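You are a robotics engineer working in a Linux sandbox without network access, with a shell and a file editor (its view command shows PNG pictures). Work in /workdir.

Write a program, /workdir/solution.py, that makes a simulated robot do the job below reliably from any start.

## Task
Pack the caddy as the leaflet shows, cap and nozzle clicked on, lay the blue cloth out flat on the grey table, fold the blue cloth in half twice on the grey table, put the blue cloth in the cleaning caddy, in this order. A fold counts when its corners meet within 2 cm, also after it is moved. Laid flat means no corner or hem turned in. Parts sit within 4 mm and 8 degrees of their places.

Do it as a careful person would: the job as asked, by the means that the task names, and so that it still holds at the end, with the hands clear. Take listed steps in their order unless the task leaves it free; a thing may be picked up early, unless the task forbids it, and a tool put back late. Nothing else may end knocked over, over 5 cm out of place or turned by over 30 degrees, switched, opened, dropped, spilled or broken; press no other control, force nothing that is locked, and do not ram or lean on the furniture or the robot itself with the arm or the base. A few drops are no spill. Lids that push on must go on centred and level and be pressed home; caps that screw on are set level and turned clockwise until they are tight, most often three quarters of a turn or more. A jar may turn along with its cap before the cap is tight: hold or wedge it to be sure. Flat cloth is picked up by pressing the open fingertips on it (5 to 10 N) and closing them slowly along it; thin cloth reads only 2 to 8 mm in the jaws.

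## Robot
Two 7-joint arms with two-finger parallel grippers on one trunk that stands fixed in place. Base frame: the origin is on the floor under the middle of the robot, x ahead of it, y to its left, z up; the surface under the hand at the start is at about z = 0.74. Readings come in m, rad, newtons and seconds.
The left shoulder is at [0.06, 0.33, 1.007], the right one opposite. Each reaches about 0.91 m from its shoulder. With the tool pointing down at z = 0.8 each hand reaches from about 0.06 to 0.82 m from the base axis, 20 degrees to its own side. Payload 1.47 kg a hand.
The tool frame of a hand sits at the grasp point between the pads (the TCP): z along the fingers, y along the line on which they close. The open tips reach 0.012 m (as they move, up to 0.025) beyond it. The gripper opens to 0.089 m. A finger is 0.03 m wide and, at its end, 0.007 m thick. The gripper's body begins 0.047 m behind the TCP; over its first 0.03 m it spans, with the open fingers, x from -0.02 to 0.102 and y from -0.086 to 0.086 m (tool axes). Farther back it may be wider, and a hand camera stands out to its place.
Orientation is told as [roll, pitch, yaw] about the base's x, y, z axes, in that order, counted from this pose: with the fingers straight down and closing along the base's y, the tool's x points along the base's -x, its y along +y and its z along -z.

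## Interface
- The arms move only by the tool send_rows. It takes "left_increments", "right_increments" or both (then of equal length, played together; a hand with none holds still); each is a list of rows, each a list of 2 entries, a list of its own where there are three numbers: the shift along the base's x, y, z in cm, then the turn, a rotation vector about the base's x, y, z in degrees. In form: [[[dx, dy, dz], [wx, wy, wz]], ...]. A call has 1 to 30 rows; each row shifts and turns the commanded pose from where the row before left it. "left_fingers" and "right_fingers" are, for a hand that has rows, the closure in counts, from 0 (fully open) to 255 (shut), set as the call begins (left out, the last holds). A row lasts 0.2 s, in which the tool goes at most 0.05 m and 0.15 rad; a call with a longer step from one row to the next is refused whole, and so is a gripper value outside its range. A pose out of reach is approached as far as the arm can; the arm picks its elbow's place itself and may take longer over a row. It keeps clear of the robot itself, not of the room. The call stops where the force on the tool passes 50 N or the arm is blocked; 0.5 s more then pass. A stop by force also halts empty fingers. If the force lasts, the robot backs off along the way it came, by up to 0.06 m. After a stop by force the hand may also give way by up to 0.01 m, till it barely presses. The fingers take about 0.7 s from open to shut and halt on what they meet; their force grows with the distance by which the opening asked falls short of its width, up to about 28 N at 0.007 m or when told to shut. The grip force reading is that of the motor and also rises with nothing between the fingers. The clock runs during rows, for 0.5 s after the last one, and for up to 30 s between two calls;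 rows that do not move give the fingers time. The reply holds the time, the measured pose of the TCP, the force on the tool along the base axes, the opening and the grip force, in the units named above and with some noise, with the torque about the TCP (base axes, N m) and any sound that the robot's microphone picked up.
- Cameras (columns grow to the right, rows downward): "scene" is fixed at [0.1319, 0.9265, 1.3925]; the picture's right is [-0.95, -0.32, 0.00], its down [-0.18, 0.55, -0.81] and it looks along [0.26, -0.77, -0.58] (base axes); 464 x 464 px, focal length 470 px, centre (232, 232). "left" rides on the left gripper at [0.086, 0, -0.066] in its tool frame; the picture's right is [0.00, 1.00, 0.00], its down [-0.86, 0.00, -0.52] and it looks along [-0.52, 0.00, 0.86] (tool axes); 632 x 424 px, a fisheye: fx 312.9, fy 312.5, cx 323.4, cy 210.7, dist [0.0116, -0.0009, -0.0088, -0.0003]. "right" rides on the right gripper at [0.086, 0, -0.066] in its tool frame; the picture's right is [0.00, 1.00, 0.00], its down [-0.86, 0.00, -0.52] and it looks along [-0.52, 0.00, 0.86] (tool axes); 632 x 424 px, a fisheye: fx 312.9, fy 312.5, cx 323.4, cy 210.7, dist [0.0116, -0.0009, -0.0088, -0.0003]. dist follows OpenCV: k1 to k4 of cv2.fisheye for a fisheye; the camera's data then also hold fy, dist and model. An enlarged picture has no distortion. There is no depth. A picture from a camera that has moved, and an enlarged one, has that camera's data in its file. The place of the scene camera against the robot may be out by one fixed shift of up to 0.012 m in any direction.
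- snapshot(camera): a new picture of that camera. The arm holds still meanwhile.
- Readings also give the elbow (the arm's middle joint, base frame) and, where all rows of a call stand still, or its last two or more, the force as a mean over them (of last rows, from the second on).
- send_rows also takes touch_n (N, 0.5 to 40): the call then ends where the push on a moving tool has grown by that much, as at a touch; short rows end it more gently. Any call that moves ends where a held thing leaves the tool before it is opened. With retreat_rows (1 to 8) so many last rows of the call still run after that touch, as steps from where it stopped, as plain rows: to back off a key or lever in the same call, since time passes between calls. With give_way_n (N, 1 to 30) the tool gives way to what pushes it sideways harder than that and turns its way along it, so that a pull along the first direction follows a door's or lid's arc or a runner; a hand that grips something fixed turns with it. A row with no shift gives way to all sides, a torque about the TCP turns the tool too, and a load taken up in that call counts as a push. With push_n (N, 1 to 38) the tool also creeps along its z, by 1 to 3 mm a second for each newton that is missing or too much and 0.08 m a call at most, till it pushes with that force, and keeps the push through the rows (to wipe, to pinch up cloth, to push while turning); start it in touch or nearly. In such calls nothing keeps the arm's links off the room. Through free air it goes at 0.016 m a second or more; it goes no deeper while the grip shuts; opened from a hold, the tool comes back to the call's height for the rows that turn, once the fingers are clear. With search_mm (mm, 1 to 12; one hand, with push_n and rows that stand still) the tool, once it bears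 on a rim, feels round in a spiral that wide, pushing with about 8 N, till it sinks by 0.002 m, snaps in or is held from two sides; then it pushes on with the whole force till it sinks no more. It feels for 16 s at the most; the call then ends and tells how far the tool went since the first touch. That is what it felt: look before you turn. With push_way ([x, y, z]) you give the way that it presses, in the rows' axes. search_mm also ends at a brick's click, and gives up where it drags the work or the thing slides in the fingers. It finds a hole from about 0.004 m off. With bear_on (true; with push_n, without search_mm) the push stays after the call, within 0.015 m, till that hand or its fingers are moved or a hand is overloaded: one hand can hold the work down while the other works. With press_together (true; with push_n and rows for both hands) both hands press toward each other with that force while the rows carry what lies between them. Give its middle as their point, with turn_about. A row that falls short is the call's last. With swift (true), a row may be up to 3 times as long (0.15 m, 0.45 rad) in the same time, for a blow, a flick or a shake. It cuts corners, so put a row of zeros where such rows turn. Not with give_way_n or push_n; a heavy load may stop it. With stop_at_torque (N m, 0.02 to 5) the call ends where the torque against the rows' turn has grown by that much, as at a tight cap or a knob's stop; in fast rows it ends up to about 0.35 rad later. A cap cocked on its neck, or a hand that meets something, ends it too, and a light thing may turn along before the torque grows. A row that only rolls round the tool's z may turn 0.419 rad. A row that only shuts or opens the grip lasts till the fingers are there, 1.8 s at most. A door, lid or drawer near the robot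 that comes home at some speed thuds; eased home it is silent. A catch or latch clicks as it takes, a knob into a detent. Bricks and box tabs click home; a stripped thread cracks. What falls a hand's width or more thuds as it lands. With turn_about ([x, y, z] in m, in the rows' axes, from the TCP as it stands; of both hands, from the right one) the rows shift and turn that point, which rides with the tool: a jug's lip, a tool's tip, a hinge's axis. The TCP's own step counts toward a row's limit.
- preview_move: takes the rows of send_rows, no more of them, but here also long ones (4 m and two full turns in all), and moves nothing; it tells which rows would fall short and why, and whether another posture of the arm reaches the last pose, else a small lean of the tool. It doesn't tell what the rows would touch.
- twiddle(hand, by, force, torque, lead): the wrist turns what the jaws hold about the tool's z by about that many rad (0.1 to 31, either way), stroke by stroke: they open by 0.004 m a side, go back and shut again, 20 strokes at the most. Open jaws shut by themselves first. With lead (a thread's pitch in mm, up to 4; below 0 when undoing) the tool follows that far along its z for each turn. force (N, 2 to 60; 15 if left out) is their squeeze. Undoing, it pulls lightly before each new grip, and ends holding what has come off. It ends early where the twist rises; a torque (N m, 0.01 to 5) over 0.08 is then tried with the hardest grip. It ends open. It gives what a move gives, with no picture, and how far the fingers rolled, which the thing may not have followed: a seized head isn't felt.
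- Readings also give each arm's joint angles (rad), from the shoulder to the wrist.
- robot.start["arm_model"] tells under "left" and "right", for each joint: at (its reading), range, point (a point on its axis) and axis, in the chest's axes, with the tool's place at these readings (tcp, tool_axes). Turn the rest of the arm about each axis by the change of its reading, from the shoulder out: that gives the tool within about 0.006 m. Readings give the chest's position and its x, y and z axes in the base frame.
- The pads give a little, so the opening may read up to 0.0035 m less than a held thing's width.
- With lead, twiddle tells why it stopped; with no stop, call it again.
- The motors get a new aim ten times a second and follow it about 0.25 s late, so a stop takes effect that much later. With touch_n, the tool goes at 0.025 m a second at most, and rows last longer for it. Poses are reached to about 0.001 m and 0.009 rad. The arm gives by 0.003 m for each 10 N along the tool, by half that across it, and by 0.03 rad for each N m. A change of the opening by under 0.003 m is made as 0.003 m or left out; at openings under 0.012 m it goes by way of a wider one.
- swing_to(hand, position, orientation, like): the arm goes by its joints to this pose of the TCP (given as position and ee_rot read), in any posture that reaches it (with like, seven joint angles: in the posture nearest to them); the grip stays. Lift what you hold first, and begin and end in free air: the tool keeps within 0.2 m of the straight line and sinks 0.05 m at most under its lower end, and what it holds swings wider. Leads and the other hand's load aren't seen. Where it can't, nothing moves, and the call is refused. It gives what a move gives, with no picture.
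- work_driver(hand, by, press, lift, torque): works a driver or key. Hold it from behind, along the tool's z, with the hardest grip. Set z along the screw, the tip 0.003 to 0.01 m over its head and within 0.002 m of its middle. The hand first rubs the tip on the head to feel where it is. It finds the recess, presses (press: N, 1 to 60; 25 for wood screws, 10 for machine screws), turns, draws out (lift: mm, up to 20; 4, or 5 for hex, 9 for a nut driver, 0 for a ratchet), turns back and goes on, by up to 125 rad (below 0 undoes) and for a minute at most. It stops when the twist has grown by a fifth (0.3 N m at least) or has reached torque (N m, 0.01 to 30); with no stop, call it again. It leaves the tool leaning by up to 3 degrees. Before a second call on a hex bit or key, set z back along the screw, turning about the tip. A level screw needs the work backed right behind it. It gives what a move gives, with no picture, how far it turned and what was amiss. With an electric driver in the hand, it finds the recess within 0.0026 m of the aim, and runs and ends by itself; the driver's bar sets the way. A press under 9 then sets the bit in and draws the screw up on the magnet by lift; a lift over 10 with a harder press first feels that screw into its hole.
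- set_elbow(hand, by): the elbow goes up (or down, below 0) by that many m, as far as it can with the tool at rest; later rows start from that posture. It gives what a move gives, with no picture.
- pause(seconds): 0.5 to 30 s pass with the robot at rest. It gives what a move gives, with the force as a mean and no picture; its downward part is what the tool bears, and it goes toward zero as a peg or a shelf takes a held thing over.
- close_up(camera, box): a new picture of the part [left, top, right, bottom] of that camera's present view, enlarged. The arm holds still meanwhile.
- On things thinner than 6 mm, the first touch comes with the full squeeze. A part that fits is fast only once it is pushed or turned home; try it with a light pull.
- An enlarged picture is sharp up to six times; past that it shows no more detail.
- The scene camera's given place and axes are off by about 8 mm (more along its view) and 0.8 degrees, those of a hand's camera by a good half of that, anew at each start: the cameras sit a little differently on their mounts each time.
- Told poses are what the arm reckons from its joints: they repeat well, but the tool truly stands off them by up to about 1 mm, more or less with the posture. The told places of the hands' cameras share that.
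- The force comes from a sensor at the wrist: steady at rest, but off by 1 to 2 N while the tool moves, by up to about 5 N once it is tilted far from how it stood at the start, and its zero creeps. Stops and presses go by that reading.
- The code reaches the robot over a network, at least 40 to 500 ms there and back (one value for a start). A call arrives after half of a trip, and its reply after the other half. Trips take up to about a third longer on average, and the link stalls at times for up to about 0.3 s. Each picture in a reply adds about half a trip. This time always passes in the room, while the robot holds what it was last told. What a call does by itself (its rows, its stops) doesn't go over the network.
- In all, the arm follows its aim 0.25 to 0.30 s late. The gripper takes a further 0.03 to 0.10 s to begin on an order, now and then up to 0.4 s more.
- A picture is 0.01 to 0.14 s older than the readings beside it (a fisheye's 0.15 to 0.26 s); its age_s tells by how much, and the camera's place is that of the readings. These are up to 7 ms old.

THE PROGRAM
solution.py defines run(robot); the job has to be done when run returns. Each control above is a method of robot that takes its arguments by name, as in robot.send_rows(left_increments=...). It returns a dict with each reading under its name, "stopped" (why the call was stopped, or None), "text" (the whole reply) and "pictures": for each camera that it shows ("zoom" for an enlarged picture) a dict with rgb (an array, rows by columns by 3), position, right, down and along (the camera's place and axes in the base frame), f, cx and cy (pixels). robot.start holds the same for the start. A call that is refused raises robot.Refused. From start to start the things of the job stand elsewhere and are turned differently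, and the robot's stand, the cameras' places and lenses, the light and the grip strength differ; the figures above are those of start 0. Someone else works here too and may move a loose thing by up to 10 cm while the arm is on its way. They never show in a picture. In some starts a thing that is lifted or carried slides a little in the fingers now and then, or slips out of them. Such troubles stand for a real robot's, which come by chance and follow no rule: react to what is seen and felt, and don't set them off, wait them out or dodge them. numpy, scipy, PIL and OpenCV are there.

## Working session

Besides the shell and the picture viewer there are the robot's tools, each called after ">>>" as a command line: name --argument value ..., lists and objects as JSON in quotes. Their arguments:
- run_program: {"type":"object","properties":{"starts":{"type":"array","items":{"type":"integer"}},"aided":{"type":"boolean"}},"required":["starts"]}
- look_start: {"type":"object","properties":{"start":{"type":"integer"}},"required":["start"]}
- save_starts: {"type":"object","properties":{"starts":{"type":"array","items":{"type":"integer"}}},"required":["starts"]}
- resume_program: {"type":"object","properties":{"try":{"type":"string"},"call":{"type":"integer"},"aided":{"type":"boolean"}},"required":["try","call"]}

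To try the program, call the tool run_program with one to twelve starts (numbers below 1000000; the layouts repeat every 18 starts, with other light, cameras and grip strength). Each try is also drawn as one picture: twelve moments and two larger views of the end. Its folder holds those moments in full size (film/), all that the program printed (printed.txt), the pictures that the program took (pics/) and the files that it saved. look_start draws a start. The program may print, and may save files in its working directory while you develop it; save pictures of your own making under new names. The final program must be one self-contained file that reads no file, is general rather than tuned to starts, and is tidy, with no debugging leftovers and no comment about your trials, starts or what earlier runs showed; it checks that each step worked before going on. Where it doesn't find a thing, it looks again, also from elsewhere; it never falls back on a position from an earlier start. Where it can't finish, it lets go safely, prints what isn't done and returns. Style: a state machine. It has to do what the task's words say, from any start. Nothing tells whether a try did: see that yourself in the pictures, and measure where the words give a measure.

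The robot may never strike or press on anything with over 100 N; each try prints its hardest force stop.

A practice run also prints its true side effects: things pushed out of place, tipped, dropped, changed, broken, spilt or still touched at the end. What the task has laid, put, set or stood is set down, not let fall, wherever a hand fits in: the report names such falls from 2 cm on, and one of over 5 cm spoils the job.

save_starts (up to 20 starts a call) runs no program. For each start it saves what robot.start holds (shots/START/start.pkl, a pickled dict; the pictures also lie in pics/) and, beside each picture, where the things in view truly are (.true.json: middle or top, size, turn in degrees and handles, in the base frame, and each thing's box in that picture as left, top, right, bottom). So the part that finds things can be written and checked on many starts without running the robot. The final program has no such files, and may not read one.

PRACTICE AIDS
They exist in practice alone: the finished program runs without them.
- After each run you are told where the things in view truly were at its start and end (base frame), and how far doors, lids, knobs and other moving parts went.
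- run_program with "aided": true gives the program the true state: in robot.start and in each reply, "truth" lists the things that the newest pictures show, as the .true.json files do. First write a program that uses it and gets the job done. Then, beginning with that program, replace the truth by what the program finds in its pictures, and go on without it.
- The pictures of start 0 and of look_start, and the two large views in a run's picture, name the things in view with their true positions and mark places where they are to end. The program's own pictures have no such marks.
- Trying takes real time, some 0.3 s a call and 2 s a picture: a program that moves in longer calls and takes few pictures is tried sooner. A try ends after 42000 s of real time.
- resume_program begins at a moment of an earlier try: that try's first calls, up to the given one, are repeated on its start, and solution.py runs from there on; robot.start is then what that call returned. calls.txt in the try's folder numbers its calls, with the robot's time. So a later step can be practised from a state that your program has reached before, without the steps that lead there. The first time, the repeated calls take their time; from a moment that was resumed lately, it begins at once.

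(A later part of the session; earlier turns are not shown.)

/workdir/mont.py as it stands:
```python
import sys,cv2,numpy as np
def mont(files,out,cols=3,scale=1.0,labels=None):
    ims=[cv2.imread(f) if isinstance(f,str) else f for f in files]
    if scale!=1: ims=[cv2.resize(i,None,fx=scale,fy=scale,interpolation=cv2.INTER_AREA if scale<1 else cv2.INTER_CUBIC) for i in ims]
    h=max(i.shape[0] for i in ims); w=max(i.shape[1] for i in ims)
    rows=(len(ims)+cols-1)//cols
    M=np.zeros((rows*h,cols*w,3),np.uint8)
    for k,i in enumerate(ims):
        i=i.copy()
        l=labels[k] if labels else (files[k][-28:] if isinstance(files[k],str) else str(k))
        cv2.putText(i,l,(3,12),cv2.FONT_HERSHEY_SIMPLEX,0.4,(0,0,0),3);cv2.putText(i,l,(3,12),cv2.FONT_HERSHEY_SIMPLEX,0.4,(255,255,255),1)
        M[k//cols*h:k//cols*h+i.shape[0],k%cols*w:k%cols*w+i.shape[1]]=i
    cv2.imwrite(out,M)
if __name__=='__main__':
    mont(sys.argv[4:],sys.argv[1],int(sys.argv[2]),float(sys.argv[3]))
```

>>> run_program --starts '[7,25,9,27,15,33,16,34,12,30,11,29]' --aided true

```text
start 7: the program ran to its end; ended at 112 s after 51 calls; force stops 0; side effects: none; picture: runs/010_start7/film.png
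truly, at the start (base frame, m): cleaning caddy middle [0.426, -0.499, 0.755], turned 35.0 degrees; screen spray middle [0.435, 0.359, 0.811], turned 170.0 degrees; keyboard brush middle [0.53, 0.314, 0.802], turned -101.0 degrees; air blower middle [0.678, 0.253, 0.805], turned 65.0 degrees; spray cap middle [0.376, 0.33, 0.773], turned -13.0 degrees; blower nozzle middle [0.601, 0.265, 0.764], turned 72.0 degrees; blue cloth middle [0.484, -0.026, 0.759], its own corners [[0.514, 0.082, 0.741], [0.456, -0.024, 0.741], [0.409, -0.156, 0.741], [0.592, 0.017, 0.744]], 27% lying open; grey table top [0.595, -0.085, 0.74], turned 90.0 degrees; cleaning caddy top [0.447, -0.529, 0.745], turned 35.0 degrees; parts board middle [0.53, 0.314, 0.753], turned -101.0 degrees; teal t-shirt middle [0.813, -0.485, 0.776], its own corners (two of the hem, then the upper outer ends) [[0.734, -0.49, 0.745], [0.806, -0.482, 0.745], [0.863, -0.584, 0.745], [0.758, -0.409, 0.745]], the middle of its top edge [0.897, -0.508, 0.749], 20% lying open; returns basket middle [0.81, -0.495, 0.76], turned -90.0 degrees
truly, at the end (base frame, m): cleaning caddy middle [0.426, -0.499, 0.755], turned 35.0 degrees; screen spray middle [0.435, 0.359, 0.811], turned 170.0 degrees; keyboard brush middle [0.53, 0.314, 0.802], turned -101.0 degrees; air blower middle [0.678, 0.253, 0.805], turned 65.0 degrees; spray cap middle [0.376, 0.33, 0.773], turned -13.0 degrees; blower nozzle middle [0.601, 0.265, 0.764], turned 72.0 degrees; blue cloth middle [0.517, -0.493, 0.767], its own corners [[0.565, -0.43, 0.755], [0.548, -0.412, 0.785], [0.658, -0.472, 0.742], [0.626, -0.488, 0.741]], 23% lying open; grey table top [0.595, -0.085, 0.74], turned 90.0 degrees; cleaning caddy top [0.447, -0.529,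 0.745], turned 35.0 degrees; parts board middle [0.53, 0.314, 0.753], turned -101.0 degrees; blue plug middle [0.482, -0.879, 0.746], turned 0.0 degrees; blue plug middle [0.534, -0.887, 0.746], turned 0.0 degrees; green plug middle [0.58, -0.877, 0.746], turned 0.0 degrees; teal t-shirt middle [0.813, -0.485, 0.776], its own corners (two of the hem, then the upper outer ends) [[0.734, -0.49, 0.745], [0.806, -0.482, 0.745], [0.863, -0.584, 0.745], [0.758, -0.409, 0.745]], the middle of its top edge [0.897, -0.508, 0.749], 20% lying open

start 25: the program ran to its end; ended at 97 s after 51 calls; force stops 0; side effects: none; picture: runs/010_start25/film.png
truly, at the start (base frame, m): cleaning caddy middle [0.426, -0.499, 0.755], turned 35.0 degrees; screen spray middle [0.435, 0.359, 0.811], turned 170.0 degrees; keyboard brush middle [0.53, 0.314, 0.802], turned -101.0 degrees; air blower middle [0.678, 0.253, 0.805], turned 65.0 degrees; spray cap middle [0.376, 0.33, 0.773], turned -13.0 degrees; blower nozzle middle [0.601, 0.265, 0.764], turned 72.0 degrees; blue cloth middle [0.484, -0.026, 0.759], its own corners [[0.514, 0.082, 0.741], [0.456, -0.024, 0.741], [0.409, -0.156, 0.741], [0.592, 0.017, 0.744]], 27% lying open; grey table top [0.595, -0.085, 0.74], turned 90.0 degrees; cleaning caddy top [0.447, -0.529, 0.745], turned 35.0 degrees; parts board middle [0.53, 0.314, 0.753], turned -101.0 degrees
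truly, at the end (base frame, m): cleaning caddy middle [0.426, -0.499, 0.755], turned 35.0 degrees; screen spray middle [0.435, 0.359, 0.811], turned 170.0 degrees; keyboard brush middle [0.53, 0.314, 0.802], turned -101.0 degrees; air blower middle [0.678, 0.253, 0.805], turned 65.0 degrees; blower nozzle middle [0.601, 0.265, 0.764], turned 72.0 degrees; blue cloth middle [0.336, -0.563, 0.761], its own corners [[0.465, -0.704, 0.757], [0.19, -0.511, 0.744], [0.237, -0.466, 0.743], [0.372, -0.533, 0.758]], 33% lying open; grey table top [0.595, -0.085, 0.74], turned 90.0 degrees; cleaning caddy top [0.447, -0.529, 0.745], turned 35.0 degrees; parts board middle [0.53, 0.314, 0.753], turned -101.0 degrees; teal t-shirt middle [0.813, -0.485, 0.776], its own corners (two of the hem, then the upper outer ends) [[0.734, -0.49, 0.745], [0.806, -0.482, 0.745], [0.863, -0.584, 0.745], [0.758, -0.409, 0.745]], the middle of its top edge [0.897, -0.508, 0.749], 20% lying open; returns basket middle [0.81, -0.495, 0.76], turned -90.0 degrees; blue plug middle [0.482, -0.879, 0.746], turned 0.0 degrees; blue plug middle [0.534, -0.887, 0.746], turned 0.0 degrees

start 9: the program ran to its end; ended at 96 s after 51 calls; force stops 0; side effects: none; picture: runs/010_start9/film.png
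truly, at the start (base frame, m): cleaning caddy middle [0.485, -0.422, 0.755], turned 75.0 degrees; screen spray middle [0.331, 0.294, 0.811], turned 116.0 degrees; keyboard brush middle [0.457, 0.334, 0.802], turned -73.0 degrees; air blower middle [0.541, 0.243, 0.766], turned 60.0 degrees; spray cap middle [0.413, 0.25, 0.754], turned -163.0 degrees; blower nozzle middle [0.553, 0.427, 0.754], turned 178.0 degrees; blue cloth middle [0.418, 0.067, 0.762], its own corners [[0.452, 0.169, 0.741], [0.358, 0.083, 0.741], [0.358, -0.044, 0.741], [0.514, 0.126, 0.742]], 25% lying open; grey table top [0.595, -0.035, 0.74], turned 90.0 degrees; cleaning caddy top [0.52, -0.432, 0.745], turned 75.0 degrees; parts board middle [0.457, 0.334, 0.753], turned -73.0 degrees
truly, at the end (base frame, m): cleaning caddy middle [0.485, -0.422, 0.755], turned 75.0 degrees; screen spray middle [0.331, 0.294, 0.811], turned 116.0 degrees; keyboard brush middle [0.457, 0.334, 0.802], turned -73.0 degrees; air blower middle [0.541, 0.243, 0.766], turned 60.0 degrees; spray cap middle [0.413, 0.25, 0.754], turned -163.0 degrees; blower nozzle middle [0.553, 0.427, 0.754], turned 178.0 degrees; blue cloth middle [0.511, -0.282, 0.757], its own corners [[0.432, -0.163, 0.741], [0.504, -0.457, 0.749], [0.445, -0.156, 0.745], [0.439, -0.163, 0.743]], 33% lying open; grey table top [0.595, -0.035, 0.74], turned 90.0 degrees; cleaning caddy top [0.52, -0.432, 0.745], turned 75.0 degrees; parts board middle [0.457, 0.334, 0.753], turned -73.0 degrees; teal t-shirt middle [0.813, -0.435, 0.776], its own corners (two of the hem, then the upper outer ends) [[0.734, -0.44, 0.745], [0.806, -0.432, 0.745], [0.863, -0.534, 0.745], [0.758, -0.359, 0.745]], the middle of its top edge [0.897, -0.458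, 0.749], 20% lying open; returns basket middle [0.81, -0.445, 0.76], turned -90.0 degrees; blue plug middle [0.482, -0.829, 0.746], turned 0.0 degrees; green plug middle [0.58, -0.827, 0.746], turned 0.0 degrees; blue plug middle [0.534, -0.837, 0.746], turned 0.0 degrees; green plug middle [0.632, -0.835, 0.746], turned 0.0 degrees
truly, parts that move: cardboard file first side turns from 90 (shut) to 0 (open) degrees: -0 at the start, -0 to -0 on the way, -0 at the end; cardboard file second side turns from 90 (shut) to 0 (open) degrees: -0 at the start, -0 to -0 on the way, -0 at the end

start 27: the program ran to its end; ended at 117 s after 51 calls; force stops 0; side effects: none; picture: runs/010_start27/film.png
truly, at the start (base frame, m): cleaning caddy middle [0.485, -0.422, 0.755], turned 75.0 degrees; screen spray middle [0.331, 0.294, 0.811], turned 116.0 degrees; keyboard brush middle [0.457, 0.334, 0.802], turned -73.0 degrees; air blower middle [0.541, 0.243, 0.766], turned 60.0 degrees; spray cap middle [0.413, 0.25, 0.754], turned -163.0 degrees; blower nozzle middle [0.553, 0.427, 0.754], turned 178.0 degrees; blue cloth middle [0.418, 0.067, 0.762], its own corners [[0.452, 0.169, 0.741], [0.358, 0.083, 0.741], [0.358, -0.044, 0.741], [0.514, 0.126, 0.742]], 25% lying open; grey table top [0.595, -0.035, 0.74], turned 90.0 degrees; cleaning caddy top [0.52, -0.432, 0.745], turned 75.0 degrees; parts board middle [0.457, 0.334, 0.753], turned -73.0 degrees
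truly, at the end (base frame, m): cleaning caddy middle [0.485, -0.422, 0.755], turned 75.0 degrees; screen spray middle [0.331, 0.294, 0.811], turned 116.0 degrees; keyboard brush middle [0.457, 0.334, 0.802], turned -73.0 degrees; air blower middle [0.541, 0.243, 0.766], turned 60.0 degrees; spray cap middle [0.413, 0.25, 0.754], turned -163.0 degrees; blower nozzle middle [0.553, 0.427, 0.754], turned 178.0 degrees; blue cloth middle [0.37, 0.099, 0.747], its own corners [[0.299, 0.182, 0.741], [0.441, 0.026, 0.76], [0.279, 0.189, 0.741], [0.36, 0.18, 0.747]], 26% lying open; grey table top [0.595, -0.035, 0.74], turned 90.0 degrees; cleaning caddy top [0.52, -0.432, 0.745], turned 75.0 degrees; parts board middle [0.457, 0.334, 0.753], turned -73.0 degrees; teal t-shirt middle [0.813, -0.435, 0.776], its own corners (two of the hem, then the upper outer ends) [[0.734, -0.44, 0.745], [0.806, -0.432, 0.745], [0.863, -0.534, 0.745], [0.758, -0.359, 0.745]], the middle of its top edge [0.897, -0.458, 0.749], 20% lying open; returns basket middle [0.81, -0.445, 0.76], turned -90.0 degrees

start 15: the program ran to its end; ended at 110 s after 53 calls; force stops 0; side effects: none; picture: runs/010_start15/film.png
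truly, at the start (base frame, m): cleaning caddy middle [0.44, -0.427, 0.755], turned -82.0 degrees; screen spray middle [0.369, 0.281, 0.811], turned -76.0 degrees; keyboard brush middle [0.488, 0.251, 0.802], turned -96.0 degrees; air blower middle [0.643, 0.229, 0.805], turned 50.0 degrees; spray cap middle [0.438, 0.325, 0.754], turned 174.0 degrees; blower nozzle middle [0.42, 0.223, 0.764], turned -133.0 degrees; blue cloth middle [0.462, 0.008, 0.76], its own corners [[0.506, 0.095, 0.741], [0.416, 0.042, 0.741], [0.382, -0.106, 0.741], [0.585, 0.013, 0.744]], 27% lying open; grey table top [0.595, -0.085, 0.74], turned 90.0 degrees; cleaning caddy top [0.404, -0.432, 0.745], turned -82.0 degrees; parts board middle [0.488, 0.251, 0.753], turned -96.0 degrees
truly, at the end (base frame, m): cleaning caddy middle [0.44, -0.427, 0.755], turned -82.0 degrees; screen spray middle [0.369, 0.281, 0.811], turned -76.0 degrees; keyboard brush middle [0.488, 0.251, 0.802], turned -96.0 degrees; air blower middle [0.643, 0.229, 0.805], turned 50.0 degrees; spray cap middle [0.438, 0.325, 0.754], turned 174.0 degrees; blower nozzle middle [0.42, 0.223, 0.764], turned -133.0 degrees; blue cloth middle [0.346, 0.035, 0.748], its own corners [[0.346, 0.154, 0.741], [0.38, -0.039, 0.76], [0.278, 0.112, 0.75], [0.347, 0.14, 0.759]], 28% lying open; grey table top [0.595, -0.085, 0.74], turned 90.0 degrees; cleaning caddy top [0.404, -0.432, 0.745], turned -82.0 degrees; parts board middle [0.488, 0.251, 0.753], turned -96.0 degrees
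truly, parts that move: cardboard file first side turns from 90 (shut) to 0 (open) degrees: -0 at the start, -0 to -0 on the way, -0 at the end; cardboard file second side turns from 90 (shut) to 0 (open) degrees: -0 at the start, -0 to -0 on the way, -0 at the end

start 33: the program ran to its end; ended at 124 s after 54 calls; force stops 0; side effects: none; picture: runs/010_start33/film.png
truly, at the start (base frame, m): cleaning caddy middle [0.44, -0.427, 0.755], turned -82.0 degrees; screen spray middle [0.369, 0.281, 0.811], turned -76.0 degrees; keyboard brush middle [0.488, 0.251, 0.802], turned -96.0 degrees; air blower middle [0.643, 0.229, 0.805], turned 50.0 degrees; spray cap middle [0.438, 0.325, 0.754], turned 174.0 degrees; blower nozzle middle [0.42, 0.223, 0.764], turned -133.0 degrees; blue cloth middle [0.462, 0.008, 0.76], its own corners [[0.506, 0.095, 0.741], [0.416, 0.042, 0.741], [0.382, -0.106, 0.741], [0.585, 0.013, 0.744]], 27% lying open; grey table top [0.595, -0.085, 0.74], turned 90.0 degrees; cleaning caddy top [0.404, -0.432, 0.745], turned -82.0 degrees; parts board middle [0.488, 0.251, 0.753], turned -96.0 degrees
truly, at the end (base frame, m): cleaning caddy middle [0.44, -0.427, 0.755], turned -82.0 degrees; screen spray middle [0.369, 0.281, 0.811], turned -76.0 degrees; keyboard brush middle [0.488, 0.251, 0.802], turned -96.0 degrees; air blower middle [0.643, 0.229, 0.805], turned 50.0 degrees; spray cap middle [0.438, 0.325, 0.754], turned 174.0 degrees; blower nozzle middle [0.42, 0.223, 0.764], turned -133.0 degrees; blue cloth middle [0.417, -0.481, 0.762], its own corners [[0.335, -0.506, 0.748], [0.42, -0.366, 0.748], [0.465, -0.431, 0.746], [0.375, -0.483, 0.746]], 23% lying open; grey table top [0.595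, -0.085, 0.74], turned 90.0 degrees; cleaning caddy top [0.404, -0.432, 0.745], turned -82.0 degrees; parts board middle [0.488, 0.251, 0.753], turned -96.0 degrees

start 16: the program ran to its end; ended at 106 s after 51 calls; force stops 0; side effects: none; picture: runs/010_start16/film.png
truly, at the start (base frame, m): cleaning caddy middle [0.446, -0.447, 0.755], turned 39.0 degrees; screen spray middle [0.449, 0.298, 0.811], turned -95.0 degrees; keyboard brush middle [0.387, 0.304, 0.802], turned -95.0 degrees; air blower middle [0.244, 0.428, 0.766], turned -8.0 degrees; spray cap middle [0.255, 0.278, 0.773], turned 152.0 degrees; blower nozzle middle [0.344, 0.345, 0.764], turned 89.0 degrees; blue cloth middle [0.454, -0.088, 0.761], its own corners [[0.472, 0.016, 0.741], [0.422, -0.083, 0.741], [0.406, -0.22, 0.741], [0.557, -0.029, 0.742]], 27% lying open; grey table top [0.595, -0.085, 0.74], turned 90.0 degrees; cleaning caddy top [0.469, -0.476, 0.745], turned 39.0 degrees; parts board middle [0.387, 0.304, 0.753], turned -95.0 degrees; teal t-shirt middle [0.813, -0.486, 0.776], its own corners (two of the hem, then the upper outer ends) [[0.734, -0.49, 0.745], [0.806, -0.482, 0.745], [0.862, -0.584, 0.745], [0.758, -0.409, 0.745]], the middle of its top edge [0.897, -0.509, 0.749], 20% lying open
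truly, at the end (base frame, m): cleaning caddy middle [0.446, -0.447, 0.755], turned 39.0 degrees; screen spray middle [0.449, 0.298, 0.811], turned -95.0 degrees; keyboard brush middle [0.387, 0.304, 0.802], turned -95.0 degrees; air blower middle [0.244, 0.428, 0.766], turned -8.0 degrees; spray cap middle [0.255, 0.278, 0.773], turned 152.0 degrees; blower nozzle middle [0.344, 0.345, 0.764], turned 89.0 degrees; blue cloth middle [0.476, -0.455, 0.757], its own corners [[0.501, -0.395, 0.751], [0.467, -0.339, 0.747], [0.525, -0.38, 0.756], [0.527, -0.387, 0.749]], 23% lying open; grey table top [0.595, -0.085, 0.74], turned 90.0 degrees; cleaning caddy top [0.469, -0.476, 0.745], turned 39.0 degrees; parts board middle [0.387, 0.304, 0.753], turned -95.0 degrees; teal t-shirt middle [0.813, -0.486, 0.776], its own corners (two of the hem, then the upper outer ends) [[0.734, -0.49, 0.745], [0.806, -0.482, 0.745], [0.862, -0.584, 0.745], [0.758, -0.409, 0.745]], the middle of its top edge [0.897, -0.509, 0.749], 20% lying open; returns basket middle [0.81, -0.495, 0.76], turned -90.0 degrees; blue plug middle [0.482, -0.88, 0.746], turned 0.0 degrees
truly, parts that move: cardboard file low outer wall turns from 90 (shut) to 0 (open) degrees: 0 at the start, 0 to 0 on the way, 0 at the end; cardboard file low wall top turns from 90 (shut) to 0 (open) degrees: -0 at the start, -0 to -0 on the way, -0 at the end

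start 34: the program ran to its end; ended at 109 s after 51 calls; force stops 0; side effects: none; picture: runs/010_start34/film.png
truly, at the start (base frame, m): cleaning caddy middle [0.447, -0.447, 0.755], turned 39.0 degrees; screen spray middle [0.449, 0.298, 0.811], turned -95.0 degrees; keyboard brush middle [0.387, 0.304, 0.802], turned -95.0 degrees; air blower middle [0.243, 0.428, 0.766], turned -8.0 degrees; spray cap middle [0.255, 0.278, 0.773], turned 152.0 degrees; blower nozzle middle [0.344, 0.345, 0.764], turned 89.0 degrees; blue cloth middle [0.454, -0.088, 0.761], its own corners [[0.472, 0.016, 0.741], [0.422, -0.083, 0.741], [0.406, -0.22, 0.741], [0.557, -0.029, 0.742]], 27% lying open; grey table top [0.595, -0.085, 0.74], turned 90.0 degrees; cleaning caddy top [0.469, -0.475, 0.745], turned 39.0 degrees; parts board middle [0.387, 0.304, 0.753], turned -95.0 degrees
truly, at the end (base frame, m): cleaning caddy middle [0.447, -0.447, 0.755], turned 39.0 degrees; screen spray middle [0.449, 0.298, 0.811], turned -95.0 degrees; keyboard brush middle [0.387, 0.304, 0.802], turned -95.0 degrees; air blower middle [0.243, 0.428, 0.766], turned -8.0 degrees; spray cap middle [0.255, 0.278, 0.773], turned 152.0 degrees; blower nozzle middle [0.344, 0.345, 0.764], turned 89.0 degrees; blue cloth middle [0.368, 0.072, 0.747], its own corners [[0.3, 0.159, 0.741], [0.441, 0.008, 0.749], [0.266, 0.154, 0.741], [0.366, 0.159, 0.746]], 26% lying open; grey table top [0.595, -0.085, 0.74], turned 90.0 degrees; cleaning caddy top [0.469, -0.475, 0.745], turned 39.0 degrees; parts board middle [0.387, 0.304, 0.753], turned -95.0 degrees; teal t-shirt middle [0.813, -0.485, 0.776], its own corners (two of the hem, then the upper outer ends) [[0.734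, -0.49, 0.745], [0.806, -0.482, 0.745], [0.863, -0.584, 0.745], [0.758, -0.409, 0.745]], the middle of its top edge [0.897, -0.508, 0.749], 20% lying open; blue plug middle [0.482, -0.879, 0.746], turned 0.0 degrees; returns basket middle [0.81, -0.495, 0.76], turned -90.0 degrees

start 12: the program ran to its end; ended at 96 s after 53 calls; force stops 0; side effects: none; picture: runs/010_start12/film.png
truly, at the start (base frame, m): cleaning caddy middle [0.446, -0.427, 0.755], turned 46.0 degrees; screen spray middle [0.567, 0.428, 0.759], turned 169.0 degrees; keyboard brush middle [0.512, 0.303, 0.802], turned -100.0 degrees; air blower middle [0.731, 0.195, 0.766], turned 20.0 degrees; spray cap middle [0.648, 0.318, 0.773], turned -69.0 degrees; blower nozzle middle [0.424, 0.266, 0.746], turned -140.0 degrees; blue cloth middle [0.493, -0.031, 0.763], its own corners [[0.51, 0.071, 0.741], [0.452, -0.034, 0.741], [0.469, -0.177, 0.741], [0.566, 0.043, 0.747]], 26% lying open; grey table top [0.595, -0.085, 0.74], turned 90.0 degrees; cleaning caddy top [0.472, -0.452, 0.745], turned 46.0 degrees; parts board middle [0.512, 0.303, 0.753], turned -100.0 degrees
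truly, at the end (base frame, m): cleaning caddy middle [0.446, -0.427, 0.755], turned 46.0 degrees; screen spray middle [0.567, 0.428, 0.759], turned 169.0 degrees; keyboard brush middle [0.512, 0.303, 0.802], turned -100.0 degrees; air blower middle [0.731, 0.195, 0.766], turned 20.0 degrees; spray cap middle [0.648, 0.318, 0.773], turned -69.0 degrees; blower nozzle middle [0.424, 0.266, 0.746], turned -140.0 degrees; blue cloth middle [0.388, 0.096, 0.746], its own corners [[0.315, 0.185, 0.741], [0.444, 0.066, 0.75], [0.293, 0.166, 0.756], [0.391, 0.184, 0.744]], 26% lying open; grey table top [0.595, -0.085, 0.74], turned 90.0 degrees; cleaning caddy top [0.472, -0.452, 0.745], turned 46.0 degrees; parts board middle [0.512, 0.303, 0.753], turned -100.0 degrees; teal t-shirt middle [0.813, -0.485, 0.776], its own corners (two of the hem, then the upper outer ends) [[0.734, -0.49, 0.745], [0.806, -0.482, 0.745], [0.863, -0.584, 0.745], [0.758, -0.409, 0.745]], the middle of its top edge [0.897, -0.508, 0.749], 20% lying open; returns basket middle [0.81, -0.495, 0.76], turned -90.0 degrees; blue plug middle [0.482, -0.879, 0.746], turned 0.0 degrees
truly, parts that move: cardboard file low outer wall turns from 90 (shut) to 0 (open) degrees: 0 at the start, 0 to 0 on the way, 0 at the end

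start 30: the program ran to its end; ended at 116 s after 53 calls; force stops 0; side effects: none; picture: runs/010_start30/film.png
truly, at the start (base frame, m): cleaning caddy middle [0.446, -0.427, 0.755], turned 46.0 degrees; screen spray middle [0.567, 0.428, 0.759], turned 169.0 degrees; keyboard brush middle [0.512, 0.303, 0.802], turned -100.0 degrees; air blower middle [0.731, 0.195, 0.766], turned 20.0 degrees; spray cap middle [0.648, 0.318, 0.773], turned -69.0 degrees; blower nozzle middle [0.424, 0.266, 0.746], turned -140.0 degrees; blue cloth middle [0.493, -0.031, 0.763], its own corners [[0.51, 0.071, 0.741], [0.452, -0.034, 0.741], [0.469, -0.177, 0.741], [0.566, 0.043, 0.747]], 26% lying open; grey table top [0.595, -0.085, 0.74], turned 90.0 degrees; cleaning caddy top [0.472, -0.452, 0.745], turned 46.0 degrees; teal t-shirt middle [0.813, -0.485, 0.776], its own corners (two of the hem, then the upper outer ends) [[0.734, -0.49, 0.745], [0.806, -0.482, 0.745], [0.863, -0.584, 0.745], [0.758, -0.409, 0.745]], the middle of its top edge [0.897, -0.508, 0.749], 20% lying open; caddy leaflet middle [0.843, -0.08, 0.873], turned -97.0 degrees; returns basket middle [0.81, -0.495, 0.76], turned -90.0 degrees; parts board middle [0.512, 0.303, 0.753], turned -100.0 degrees
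truly, at the end (base frame, m): cleaning caddy middle [0.446, -0.427, 0.755], turned 46.0 degrees; screen spray middle [0.567, 0.428, 0.759], turned 169.0 degrees; keyboard brush middle [0.512, 0.303, 0.802], turned -100.0 degrees; air blower middle [0.731, 0.195, 0.766], turned 20.0 degrees; spray cap middle [0.648, 0.318, 0.773], turned -69.0 degrees; blower nozzle middle [0.424, 0.266, 0.746], turned -140.0 degrees; blue cloth middle [0.343, -0.445, 0.766], its own corners [[0.476, -0.566, 0.763], [0.243, -0.371, 0.741], [0.289, -0.326, 0.757], [0.407, -0.488, 0.763]], 33% lying open; grey table top [0.595, -0.085, 0.74], turned 90.0 degrees; cleaning caddy top [0.472, -0.452, 0.745], turned 46.0 degrees; parts board middle [0.512, 0.303, 0.753], turned -100.0 degrees; teal t-shirt middle [0.813, -0.485, 0.776], its own corners (two of the hem, then the upper outer ends) [[0.734, -0.49, 0.745], [0.806, -0.482, 0.745], [0.863, -0.584, 0.745], [0.758, -0.409, 0.745]], the middle of its top edge [0.897, -0.508, 0.749], 20% lying open; returns basket middle [0.81, -0.495, 0.76], turned -90.0 degrees

start 11: the program ran to its end; ended at 102 s after 51 calls; force stops 0; side effects: none; picture: runs/010_start11/film.png
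truly, at the start (base frame, m): cleaning caddy middle [0.45, -0.466, 0.755], turned -26.0 degrees; screen spray middle [0.576, 0.209, 0.758], turned 9.0 degrees; keyboard brush middle [0.425, 0.297, 0.802], turned -81.0 degrees; air blower middle [0.523, 0.431, 0.766], turned 2.0 degrees; spray cap middle [0.256, 0.221, 0.754], turned -57.0 degrees; blower nozzle middle [0.334, 0.277, 0.764], turned 93.0 degrees; blue cloth middle [0.369, -0.01, 0.761], its own corners [[0.395, 0.085, 0.741], [0.307, 0.003, 0.741], [0.332, -0.136, 0.741], [0.456, 0.043, 0.741]], 25% lying open; grey table top [0.595, -0.085, 0.74], turned 90.0 degrees; cleaning caddy top [0.434, -0.498, 0.745], turned -26.0 degrees; parts board middle [0.425, 0.297, 0.753], turned -81.0 degrees
truly, at the end (base frame, m): cleaning caddy middle [0.45, -0.466, 0.755], turned -26.0 degrees; screen spray middle [0.576, 0.209, 0.758], turned 9.0 degrees; keyboard brush middle [0.425, 0.297, 0.802], turned -81.0 degrees; air blower middle [0.523, 0.431, 0.766], turned 2.0 degrees; spray cap middle [0.256, 0.221, 0.754], turned -57.0 degrees; blower nozzle middle [0.334, 0.277, 0.764], turned 93.0 degrees; blue cloth middle [0.333, 0.087, 0.746], its own corners [[0.234, 0.169, 0.741], [0.398, 0.032, 0.75], [0.251, 0.147, 0.743], [0.336, 0.181, 0.755]], 28% lying open; grey table top [0.595, -0.085, 0.74], turned 90.0 degrees; cleaning caddy top [0.434, -0.498, 0.745], turned -26.0 degrees; parts board middle [0.425, 0.297, 0.753], turned -81.0 degrees

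start 29: the program ran to its end; ended at 98 s after 51 calls; force stops 0; side effects: none; picture: runs/010_start29/film.png
truly, at the start (base frame, m): cleaning caddy middle [0.45, -0.466, 0.755], turned -26.0 degrees; screen spray middle [0.576, 0.209, 0.758], turned 9.0 degrees; keyboard brush middle [0.425, 0.297, 0.802], turned -81.0 degrees; air blower middle [0.523, 0.431, 0.766], turned 2.0 degrees; spray cap middle [0.256, 0.221, 0.754], turned -57.0 degrees; blower nozzle middle [0.334, 0.277, 0.764], turned 93.0 degrees; blue cloth middle [0.369, -0.01, 0.761], its own corners [[0.395, 0.085, 0.741], [0.307, 0.003, 0.741], [0.332, -0.136, 0.741], [0.456, 0.043, 0.741]], 25% lying open; grey table top [0.595, -0.085, 0.74], turned 90.0 degrees; cleaning caddy top [0.434, -0.498, 0.745], turned -26.0 degrees; parts board middle [0.425, 0.297, 0.753], turned -81.0 degrees; caddy leaflet middle [0.858, -0.063, 0.873], turned -94.0 degrees
truly, at the end (base frame, m): cleaning caddy middle [0.45, -0.466, 0.755], turned -26.0 degrees; screen spray middle [0.576, 0.209, 0.758], turned 9.0 degrees; keyboard brush middle [0.425, 0.297, 0.802], turned -81.0 degrees; air blower middle [0.523, 0.431, 0.766], turned 2.0 degrees; spray cap middle [0.256, 0.221, 0.754], turned -57.0 degrees; blower nozzle middle [0.334, 0.277, 0.764], turned 93.0 degrees; blue cloth middle [0.496, -0.493, 0.767], its own corners [[0.592, -0.456, 0.784], [0.515, -0.447, 0.746], [0.574, -0.554, 0.741], [0.491, -0.447, 0.746]], 20% lying open; grey table top [0.595, -0.085, 0.74], turned 90.0 degrees; cleaning caddy top [0.434, -0.498, 0.745], turned -26.0 degrees; parts board middle [0.425, 0.297, 0.753], turned -81.0 degrees
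truly, parts that move: cardboard file first side turns from 90 (shut) to 0 (open) degrees: -0 at the start, -0 to -0 on the way, -0 at the end; cardboard file second side turns from 90 (shut) to 0 (open) degrees: -0 at the start, -0 to -0 on the way, -0 at the end
```

```bash
cd /workdir; for s in 7 25 9 27 15 33 16 34 12 30 11 29; do grep -h -E "layout|shut|FLAT|FOLD|END|miss|spread|STOP|TEXT|Error|sides" runs/010_start$s/log.txt | grep -v "changed by" | sed -E 's/\| ([lr]) \[[^]]*\] F\[[^]]*\]/\1/g; s/real=[0-9]+ //; s/#[0-9]+ t=[0-9.]+ shut//; s/gap 0.0//g; s/ gf /\//g' | sed -E 's/(FLAT|FOLD1|FOLD2|END) \[.*\]\]/\1/' | cut -c1-110 | tr '\n' ';' | tr -s ' '; echo; done
```

```text
layout 7 ('air', 0.008, 0, 'spine'); l 025/28 r 025/28; FLAT open 0.97 top 0.749;sides [0.342, 0.348, 0.35, 0.352]; l 025/27 r 025/28; FOLD1 open 0.5 top 0.765;miss1 [ 0.023 -0.008 0.024] [-0.005 -0.006 0.012]; l 044/28 r 025/28; FOLD2 open 0.29 top 0.774;spread2 0.1941 top-bottom [ 0.02 -0.0705 0.004 ]; r 011/28; END open 0.23 top 0.802;spread3 0.1253 centre [0.07 0.036 0.022];
layout 7 ('air', 0.008, 1, 'open'); l 024/28 r 024/28; FLAT open 0.97 top 0.749;sides [0.342, 0.348, 0.349, 0.352]; l 024/28 r 024/28; FOLD1 open 0.47 top 0.758;miss1 [0.062 0.002 0.005] [ 0.026 -0.002 0.003]; l 043/27 r 029/28; FOLD2 open 0.27 top 0.778;spread2 0.1488 top-bottom [ 0.012 -0.0455 0.006 ]; r 036/5; END open 0.33 top 0.793;spread3 0.336 centre [-0.111 -0.034 0.016];
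layout 9 ('air', 0.015, 0, 'spine'); l 040/4 r 025/28; FLAT open 0.98 top 0.746;sides [0.341, 0.348, 0.352, 0.356]; l 025/28 r 025/28; FOLD1 open 0.5 top 0.753;miss1 [ 0.007 -0.001 0.01 ] [-0.007 -0.005 0.003]; l 022/28 r 025/28; FOLD2 open 0.31 top 0.773;spread2 0.247 top-bottom [ 0.009 -0.16 -0.002]; r 014/28; END open 0.33 top 0.797;spread3 0.3067 centre [-0.009 0.15 0.012];
layout 9 ('air', 0.015, 1, 'open'); l 040/6 r 023/28; FLAT open 0.97 top 0.747;sides [0.342, 0.348, 0.351, 0.356]; l 023/27 r 023/28; FOLD1 open 0.5 top 0.757;miss1 [0.057 0.001 0.006] [ 0.051 -0.014 0.005]; l 020/28 r 032/28; FOLD2 open 0.26 top 0.781;spread2 0.2305 top-bottom [ 0.025 -0.075 0.0065]; r 000/21; END open 0.26 top 0.78;spread3 0.2298 centre [-0.15 0.531 0.002];
layout 15 ('press', 0, 0, 'spine'); l 026/28 r 029/27; FLAT open 0.97 top 0.751;sides [0.346, 0.343, 0.335, 0.353]; l 026/28 r 029/28; FOLD1 open 0.48 top 0.763;miss1 [ 0.015 -0.031 0.019] [ 0.053 -0.003 0.005]; l 035/6 r 061/20; FOLD2 open 0.28 top 0.775;spread2 0.1923 top-bottom [-0.004 -0.111 0.011]; r 000/20; END open 0.28 top 0.774;spread3 0.196 centre [-0.058 0.467 0.003];
layout 15 ('press', 0, 1, 'open'); l 035/28 r 027/28; FLAT open 0.97 top 0.749;sides [0.345, 0.343, 0.345, 0.353]; l 025/28 r 027/27; FOLD1 open 0.45 top 0.762;miss1 [ 0.081 -0.007 0.003] [ 0.054 -0.001 0.009]; l 020/28 r 027/28; FOLD2 open 0.25 top 0.781;spread2 0.1706 top-bottom [ 0.006 -0.0545 0.01 ]; r 020/28; END open 0.23 top 0.821;spread3 0.1638 centre [ 0.013 -0.049 0.017];
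layout 16 ('touch', 0.003, 0, 'spine'); l 024/28 r 029/4; FLAT open 0.98 top 0.747;sides [0.345, 0.347, 0.345, 0.35]; l 029/27 r 024/27; FOLD1 open 0.5 top 0.759;miss1 [0.062 0. 0.007] [0.046 0.001 0.005]; l 040/28 r 056/28; FOLD2 open 0.27 top 0.764;spread2 0.0879 top-bottom [-0.0155 -0.0045 0.005 ]; r 048/5; END open 0.23 top 0.792;spread3 0.0768 centre [0.007 0.021 0.012];
layout 16 ('touch', 0.003, 1, 'spine'); l 051/28 r 032/4; FLAT open 0.98 top 0.747;sides [0.345, 0.347, 0.351, 0.355]; l 025/28 r 025/27; FOLD1 open 0.49 top 0.759;miss1 [0.057 0.004 0.007] [ 0.037 -0.005 0.003]; l 015/28 r 029/28; FOLD2 open 0.26 top 0.777;spread2 0.2266 top-bottom [ 0.0205 -0.077 0.0065]; r 000/16; END open 0.26 top 0.777;spread3 0.2279 centre [-0.101 0.547 0.002];
layout 12 ('rest', 0.018, 0, 'spine'); l 036/5 r 029/6; FLAT open 0.97 top 0.755;sides [0.346, 0.345, 0.338, 0.349]; l 024/28 r 024/28; FOLD1 open 0.49 top 0.758;miss1 [0.067 0.001 0.009] [ 0.05 -0.002 0.004]; l 060/17 r 108/25; FOLD2 open 0.26 top 0.777;spread2 0.1776 top-bottom [ 0.015 -0.068 0.012]; r 000/23; END open 0.26 top 0.775;spread3 0.1811 centre [-0.084 0.548 0.001];
layout 12 ('rest', 0.018, 1, 'open'); l 032/28 r 023/28; FLAT open 0.97 top 0.755;sides [0.345, 0.346, 0.336, 0.339]; l 029/13 r 023/28; FOLD1 open 0.46 top 0.763;miss1 [ 0.098 -0.008 0.016] [0.03 0. 0.006]; l 016/29 r 032/28; FOLD2 open 0.25 top 0.775;spread2 0.2271 top-bottom [ 0.043 -0.061 0.0025]; #41 send_rows TEXT right hand out of reach, approached as far as the arm can: row 24 (row 24: the arm would; #42 send_rows TEXT right hand out of reach, approached as far as the arm can: row 1 (row 1: the arm would m; r 020/28; END open 0.33 top 0.795;spread3 0.3043 centre [-0.129 0.007 0.021];
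layout 11 ('wide', 0.01, 0, 'spine'); l 043/5 r 024/28; FLAT open 0.89 top 0.773;sides [0.344, 0.348, 0.308, 0.305]; l 049/8 r 024/28; FOLD1 open 0.48 top 0.776;miss1 [0.121 0.014 0.012] [0.049 0.018 0.003]; l 016/28 r 073/28; FOLD2 open 0.27 top 0.781;spread2 0.2056 top-bottom [ 0.0415 -0.0785 0.0075]; r 000/22; END open 0.28 top 0.78;spread3 0.2137 centre [-0.101 0.585 0.001];
layout 11 ('wide', 0.01, 1, 'spine'); l 025/27 r 028/6; FLAT open 0.95 top 0.758;sides [0.347, 0.337, 0.329, 0.35]; l 020/27 r 025/28; FOLD1 open 0.48 top 0.761;miss1 [0.111 0. 0.01 ] [0.052 0.004 0.003]; l 000/20 r 028/28; FOLD2 open 0.34 top 0.779;spread2 0.2458 top-bottom [-0.0215 -0.097 0.0005]; r 025/28; END open 0.2 top 0.808;spread3 0.1354 centre [0.062 0.005 0.022];
```

```bash
cd /workdir; for s in 9 27 16 29; do head -1 runs/010_start$s/log.txt; awk '/FLAT/{f=1} /miss1/{f=0} f' runs/010_start$s/log.txt | grep -v -E "STOP|sides|pressed" | sed -E 's/real=[0-9]+ //; s/ F\[[^]]*\]//g; s/, /,/g; s/0\././g; s/ gap [.0-9]+ gf [0-9]+//g' | cut -c1-170; done; F=""; for s in 9 27 16 29; do F="$F $(ls runs/010_start$s/pics/*zoom.png | head -4)"; done; python3 mont.py v/a.png 6 0.4 $F
```

```text
layout 9 ('air', 0.015, 0, 'spine')
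    FLAT [[.282,.154,.741],[.291,-.187,.741],[.639,-.205,.741],[.638,.147,.741]] open .98 top .746
#17 t=4.7 shut | l [.6239,.1283,.7663] | r [.6262,-.1867,.7664]
    pinched [[.305,.155,.741],[.313,-.192,.741],[.627,-.203,.741],[.624,.146,.741]] open .93 top .758
#18 t=44.5 over | l [.3983,.1386,.8326] | r [.4046,-.1789,.8323]
    over [[.301,.154,.741],[.316,-.19,.741],[.405,-.195,.807],[.398,.156,.808]] open .51 top .825
#21 t=46.4 down | l [.3399,.1405,.7852] | r [.3535,-.173,.7851]
    held [[.293,.157,.741],[.316,-.187,.741],[.354,-.189,.759],[.34,.158,.76]] open .5 top .777
    FOLD1 [[.293,.157,.741],[.316,-.187,.741],[.309,-.192,.744],[.3,.156,.751]] open .5 top .753
layout 9 ('air', 0.015, 1, 'open')
    FLAT [[.28,.155,.741],[.287,-.187,.741],[.635,-.205,.741],[.636,.146,.741]] open .97 top .747
#17 t=46.2 shut | l [.6227,.1264,.766] | r [.6225,-.1859,.7663]
    pinched [[.303,.159,.741],[.306,-.184,.741],[.622,-.204,.741],[.623,.145,.741]] open .94 top .757
#18 t=5.1 over | l [.3957,.1421,.8496] | r [.3976,-.1722,.8504]
    over [[.297,.159,.741],[.31,-.183,.741],[.397,-.191,.825],[.396,.161,.824]] open .49 top .841
#21 t=53.4 down | l [.3363,.1453,.7857] | r [.3469,-.167,.7845]
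    held [[.288,.167,.741],[.308,-.175,.741],[.346,-.187,.759],[.337,.164,.76]] open .5 top .777
    FOLD1 [[.288,.167,.741],[.308,-.175,.741],[.359,-.189,.746],[.345,.168,.747]] open .5 top .757
layout 16 ('touch', 0.003, 0, 'spine')
    FLAT [[.285,.172,.741],[.289,-.173,.741],[.636,-.187,.741],[.635,.158,.741]] open .98 top .747
#17 t=42.7 shut | l [.621,.1387,.7663] | r [.6228,-.1675,.7661]
    pinched [[.306,.173,.741],[.31,-.173,.741],[.624,-.186,.741],[.621,.157,.741]] open .93 top .758
#18 t=46.4 over | l [.3982,.152,.8332] | r [.4008,-.1567,.8335]
    over [[.302,.173,.741],[.313,-.172,.741],[.402,-.175,.808],[.398,.17,.808]] open .52 top .825
#21 t=48.5 down | l [.3401,.1547,.7734] | r [.3508,-.1518,.7725]
    held [[.292,.175,.741],[.32,-.173,.741],[.351,-.17,.747],[.34,.173,.748]] open .5 top .765
    FOLD1 [[.292,.175,.741],[.319,-.172,.741],[.365,-.171,.746],[.354,.175,.748]] open .5 top .759
layout 11 ('wide', 0.01, 1, 'spine')
    FLAT [[.306,.164,.741],[.297,-.183,.741],[.633,-.207,.742],[.653,.121,.745]] open .95 top .758
#17 t=39.3 shut | l [.6385,.1026,.7658] | r [.621,-.1871,.7661]
    pinched [[.323,.167,.741],[.314,-.183,.741],[.621,-.207,.741],[.639,.113,.774]] open .92 top .774
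#18 t=42.2 over | l [.4146,.1302,.8505] | r [.4035,-.1609,.8504]
    over [[.315,.166,.741],[.32,-.181,.741],[.404,-.18,.826],[.415,.142,.859]] open .49 top .859
#21 t=44.6 down | l [.3534,.1388,.7801] | r [.3586,-.1527,.7797]
    held [[.307,.168,.741],[.322,-.178,.741],[.358,-.172,.755],[.354,.149,.788]] open .47 top .788
    FOLD1 [[.307,.168,.741],[.322,-.179,.741],[.374,-.175,.744],[.418,.168,.751]] open .48 top .761
```

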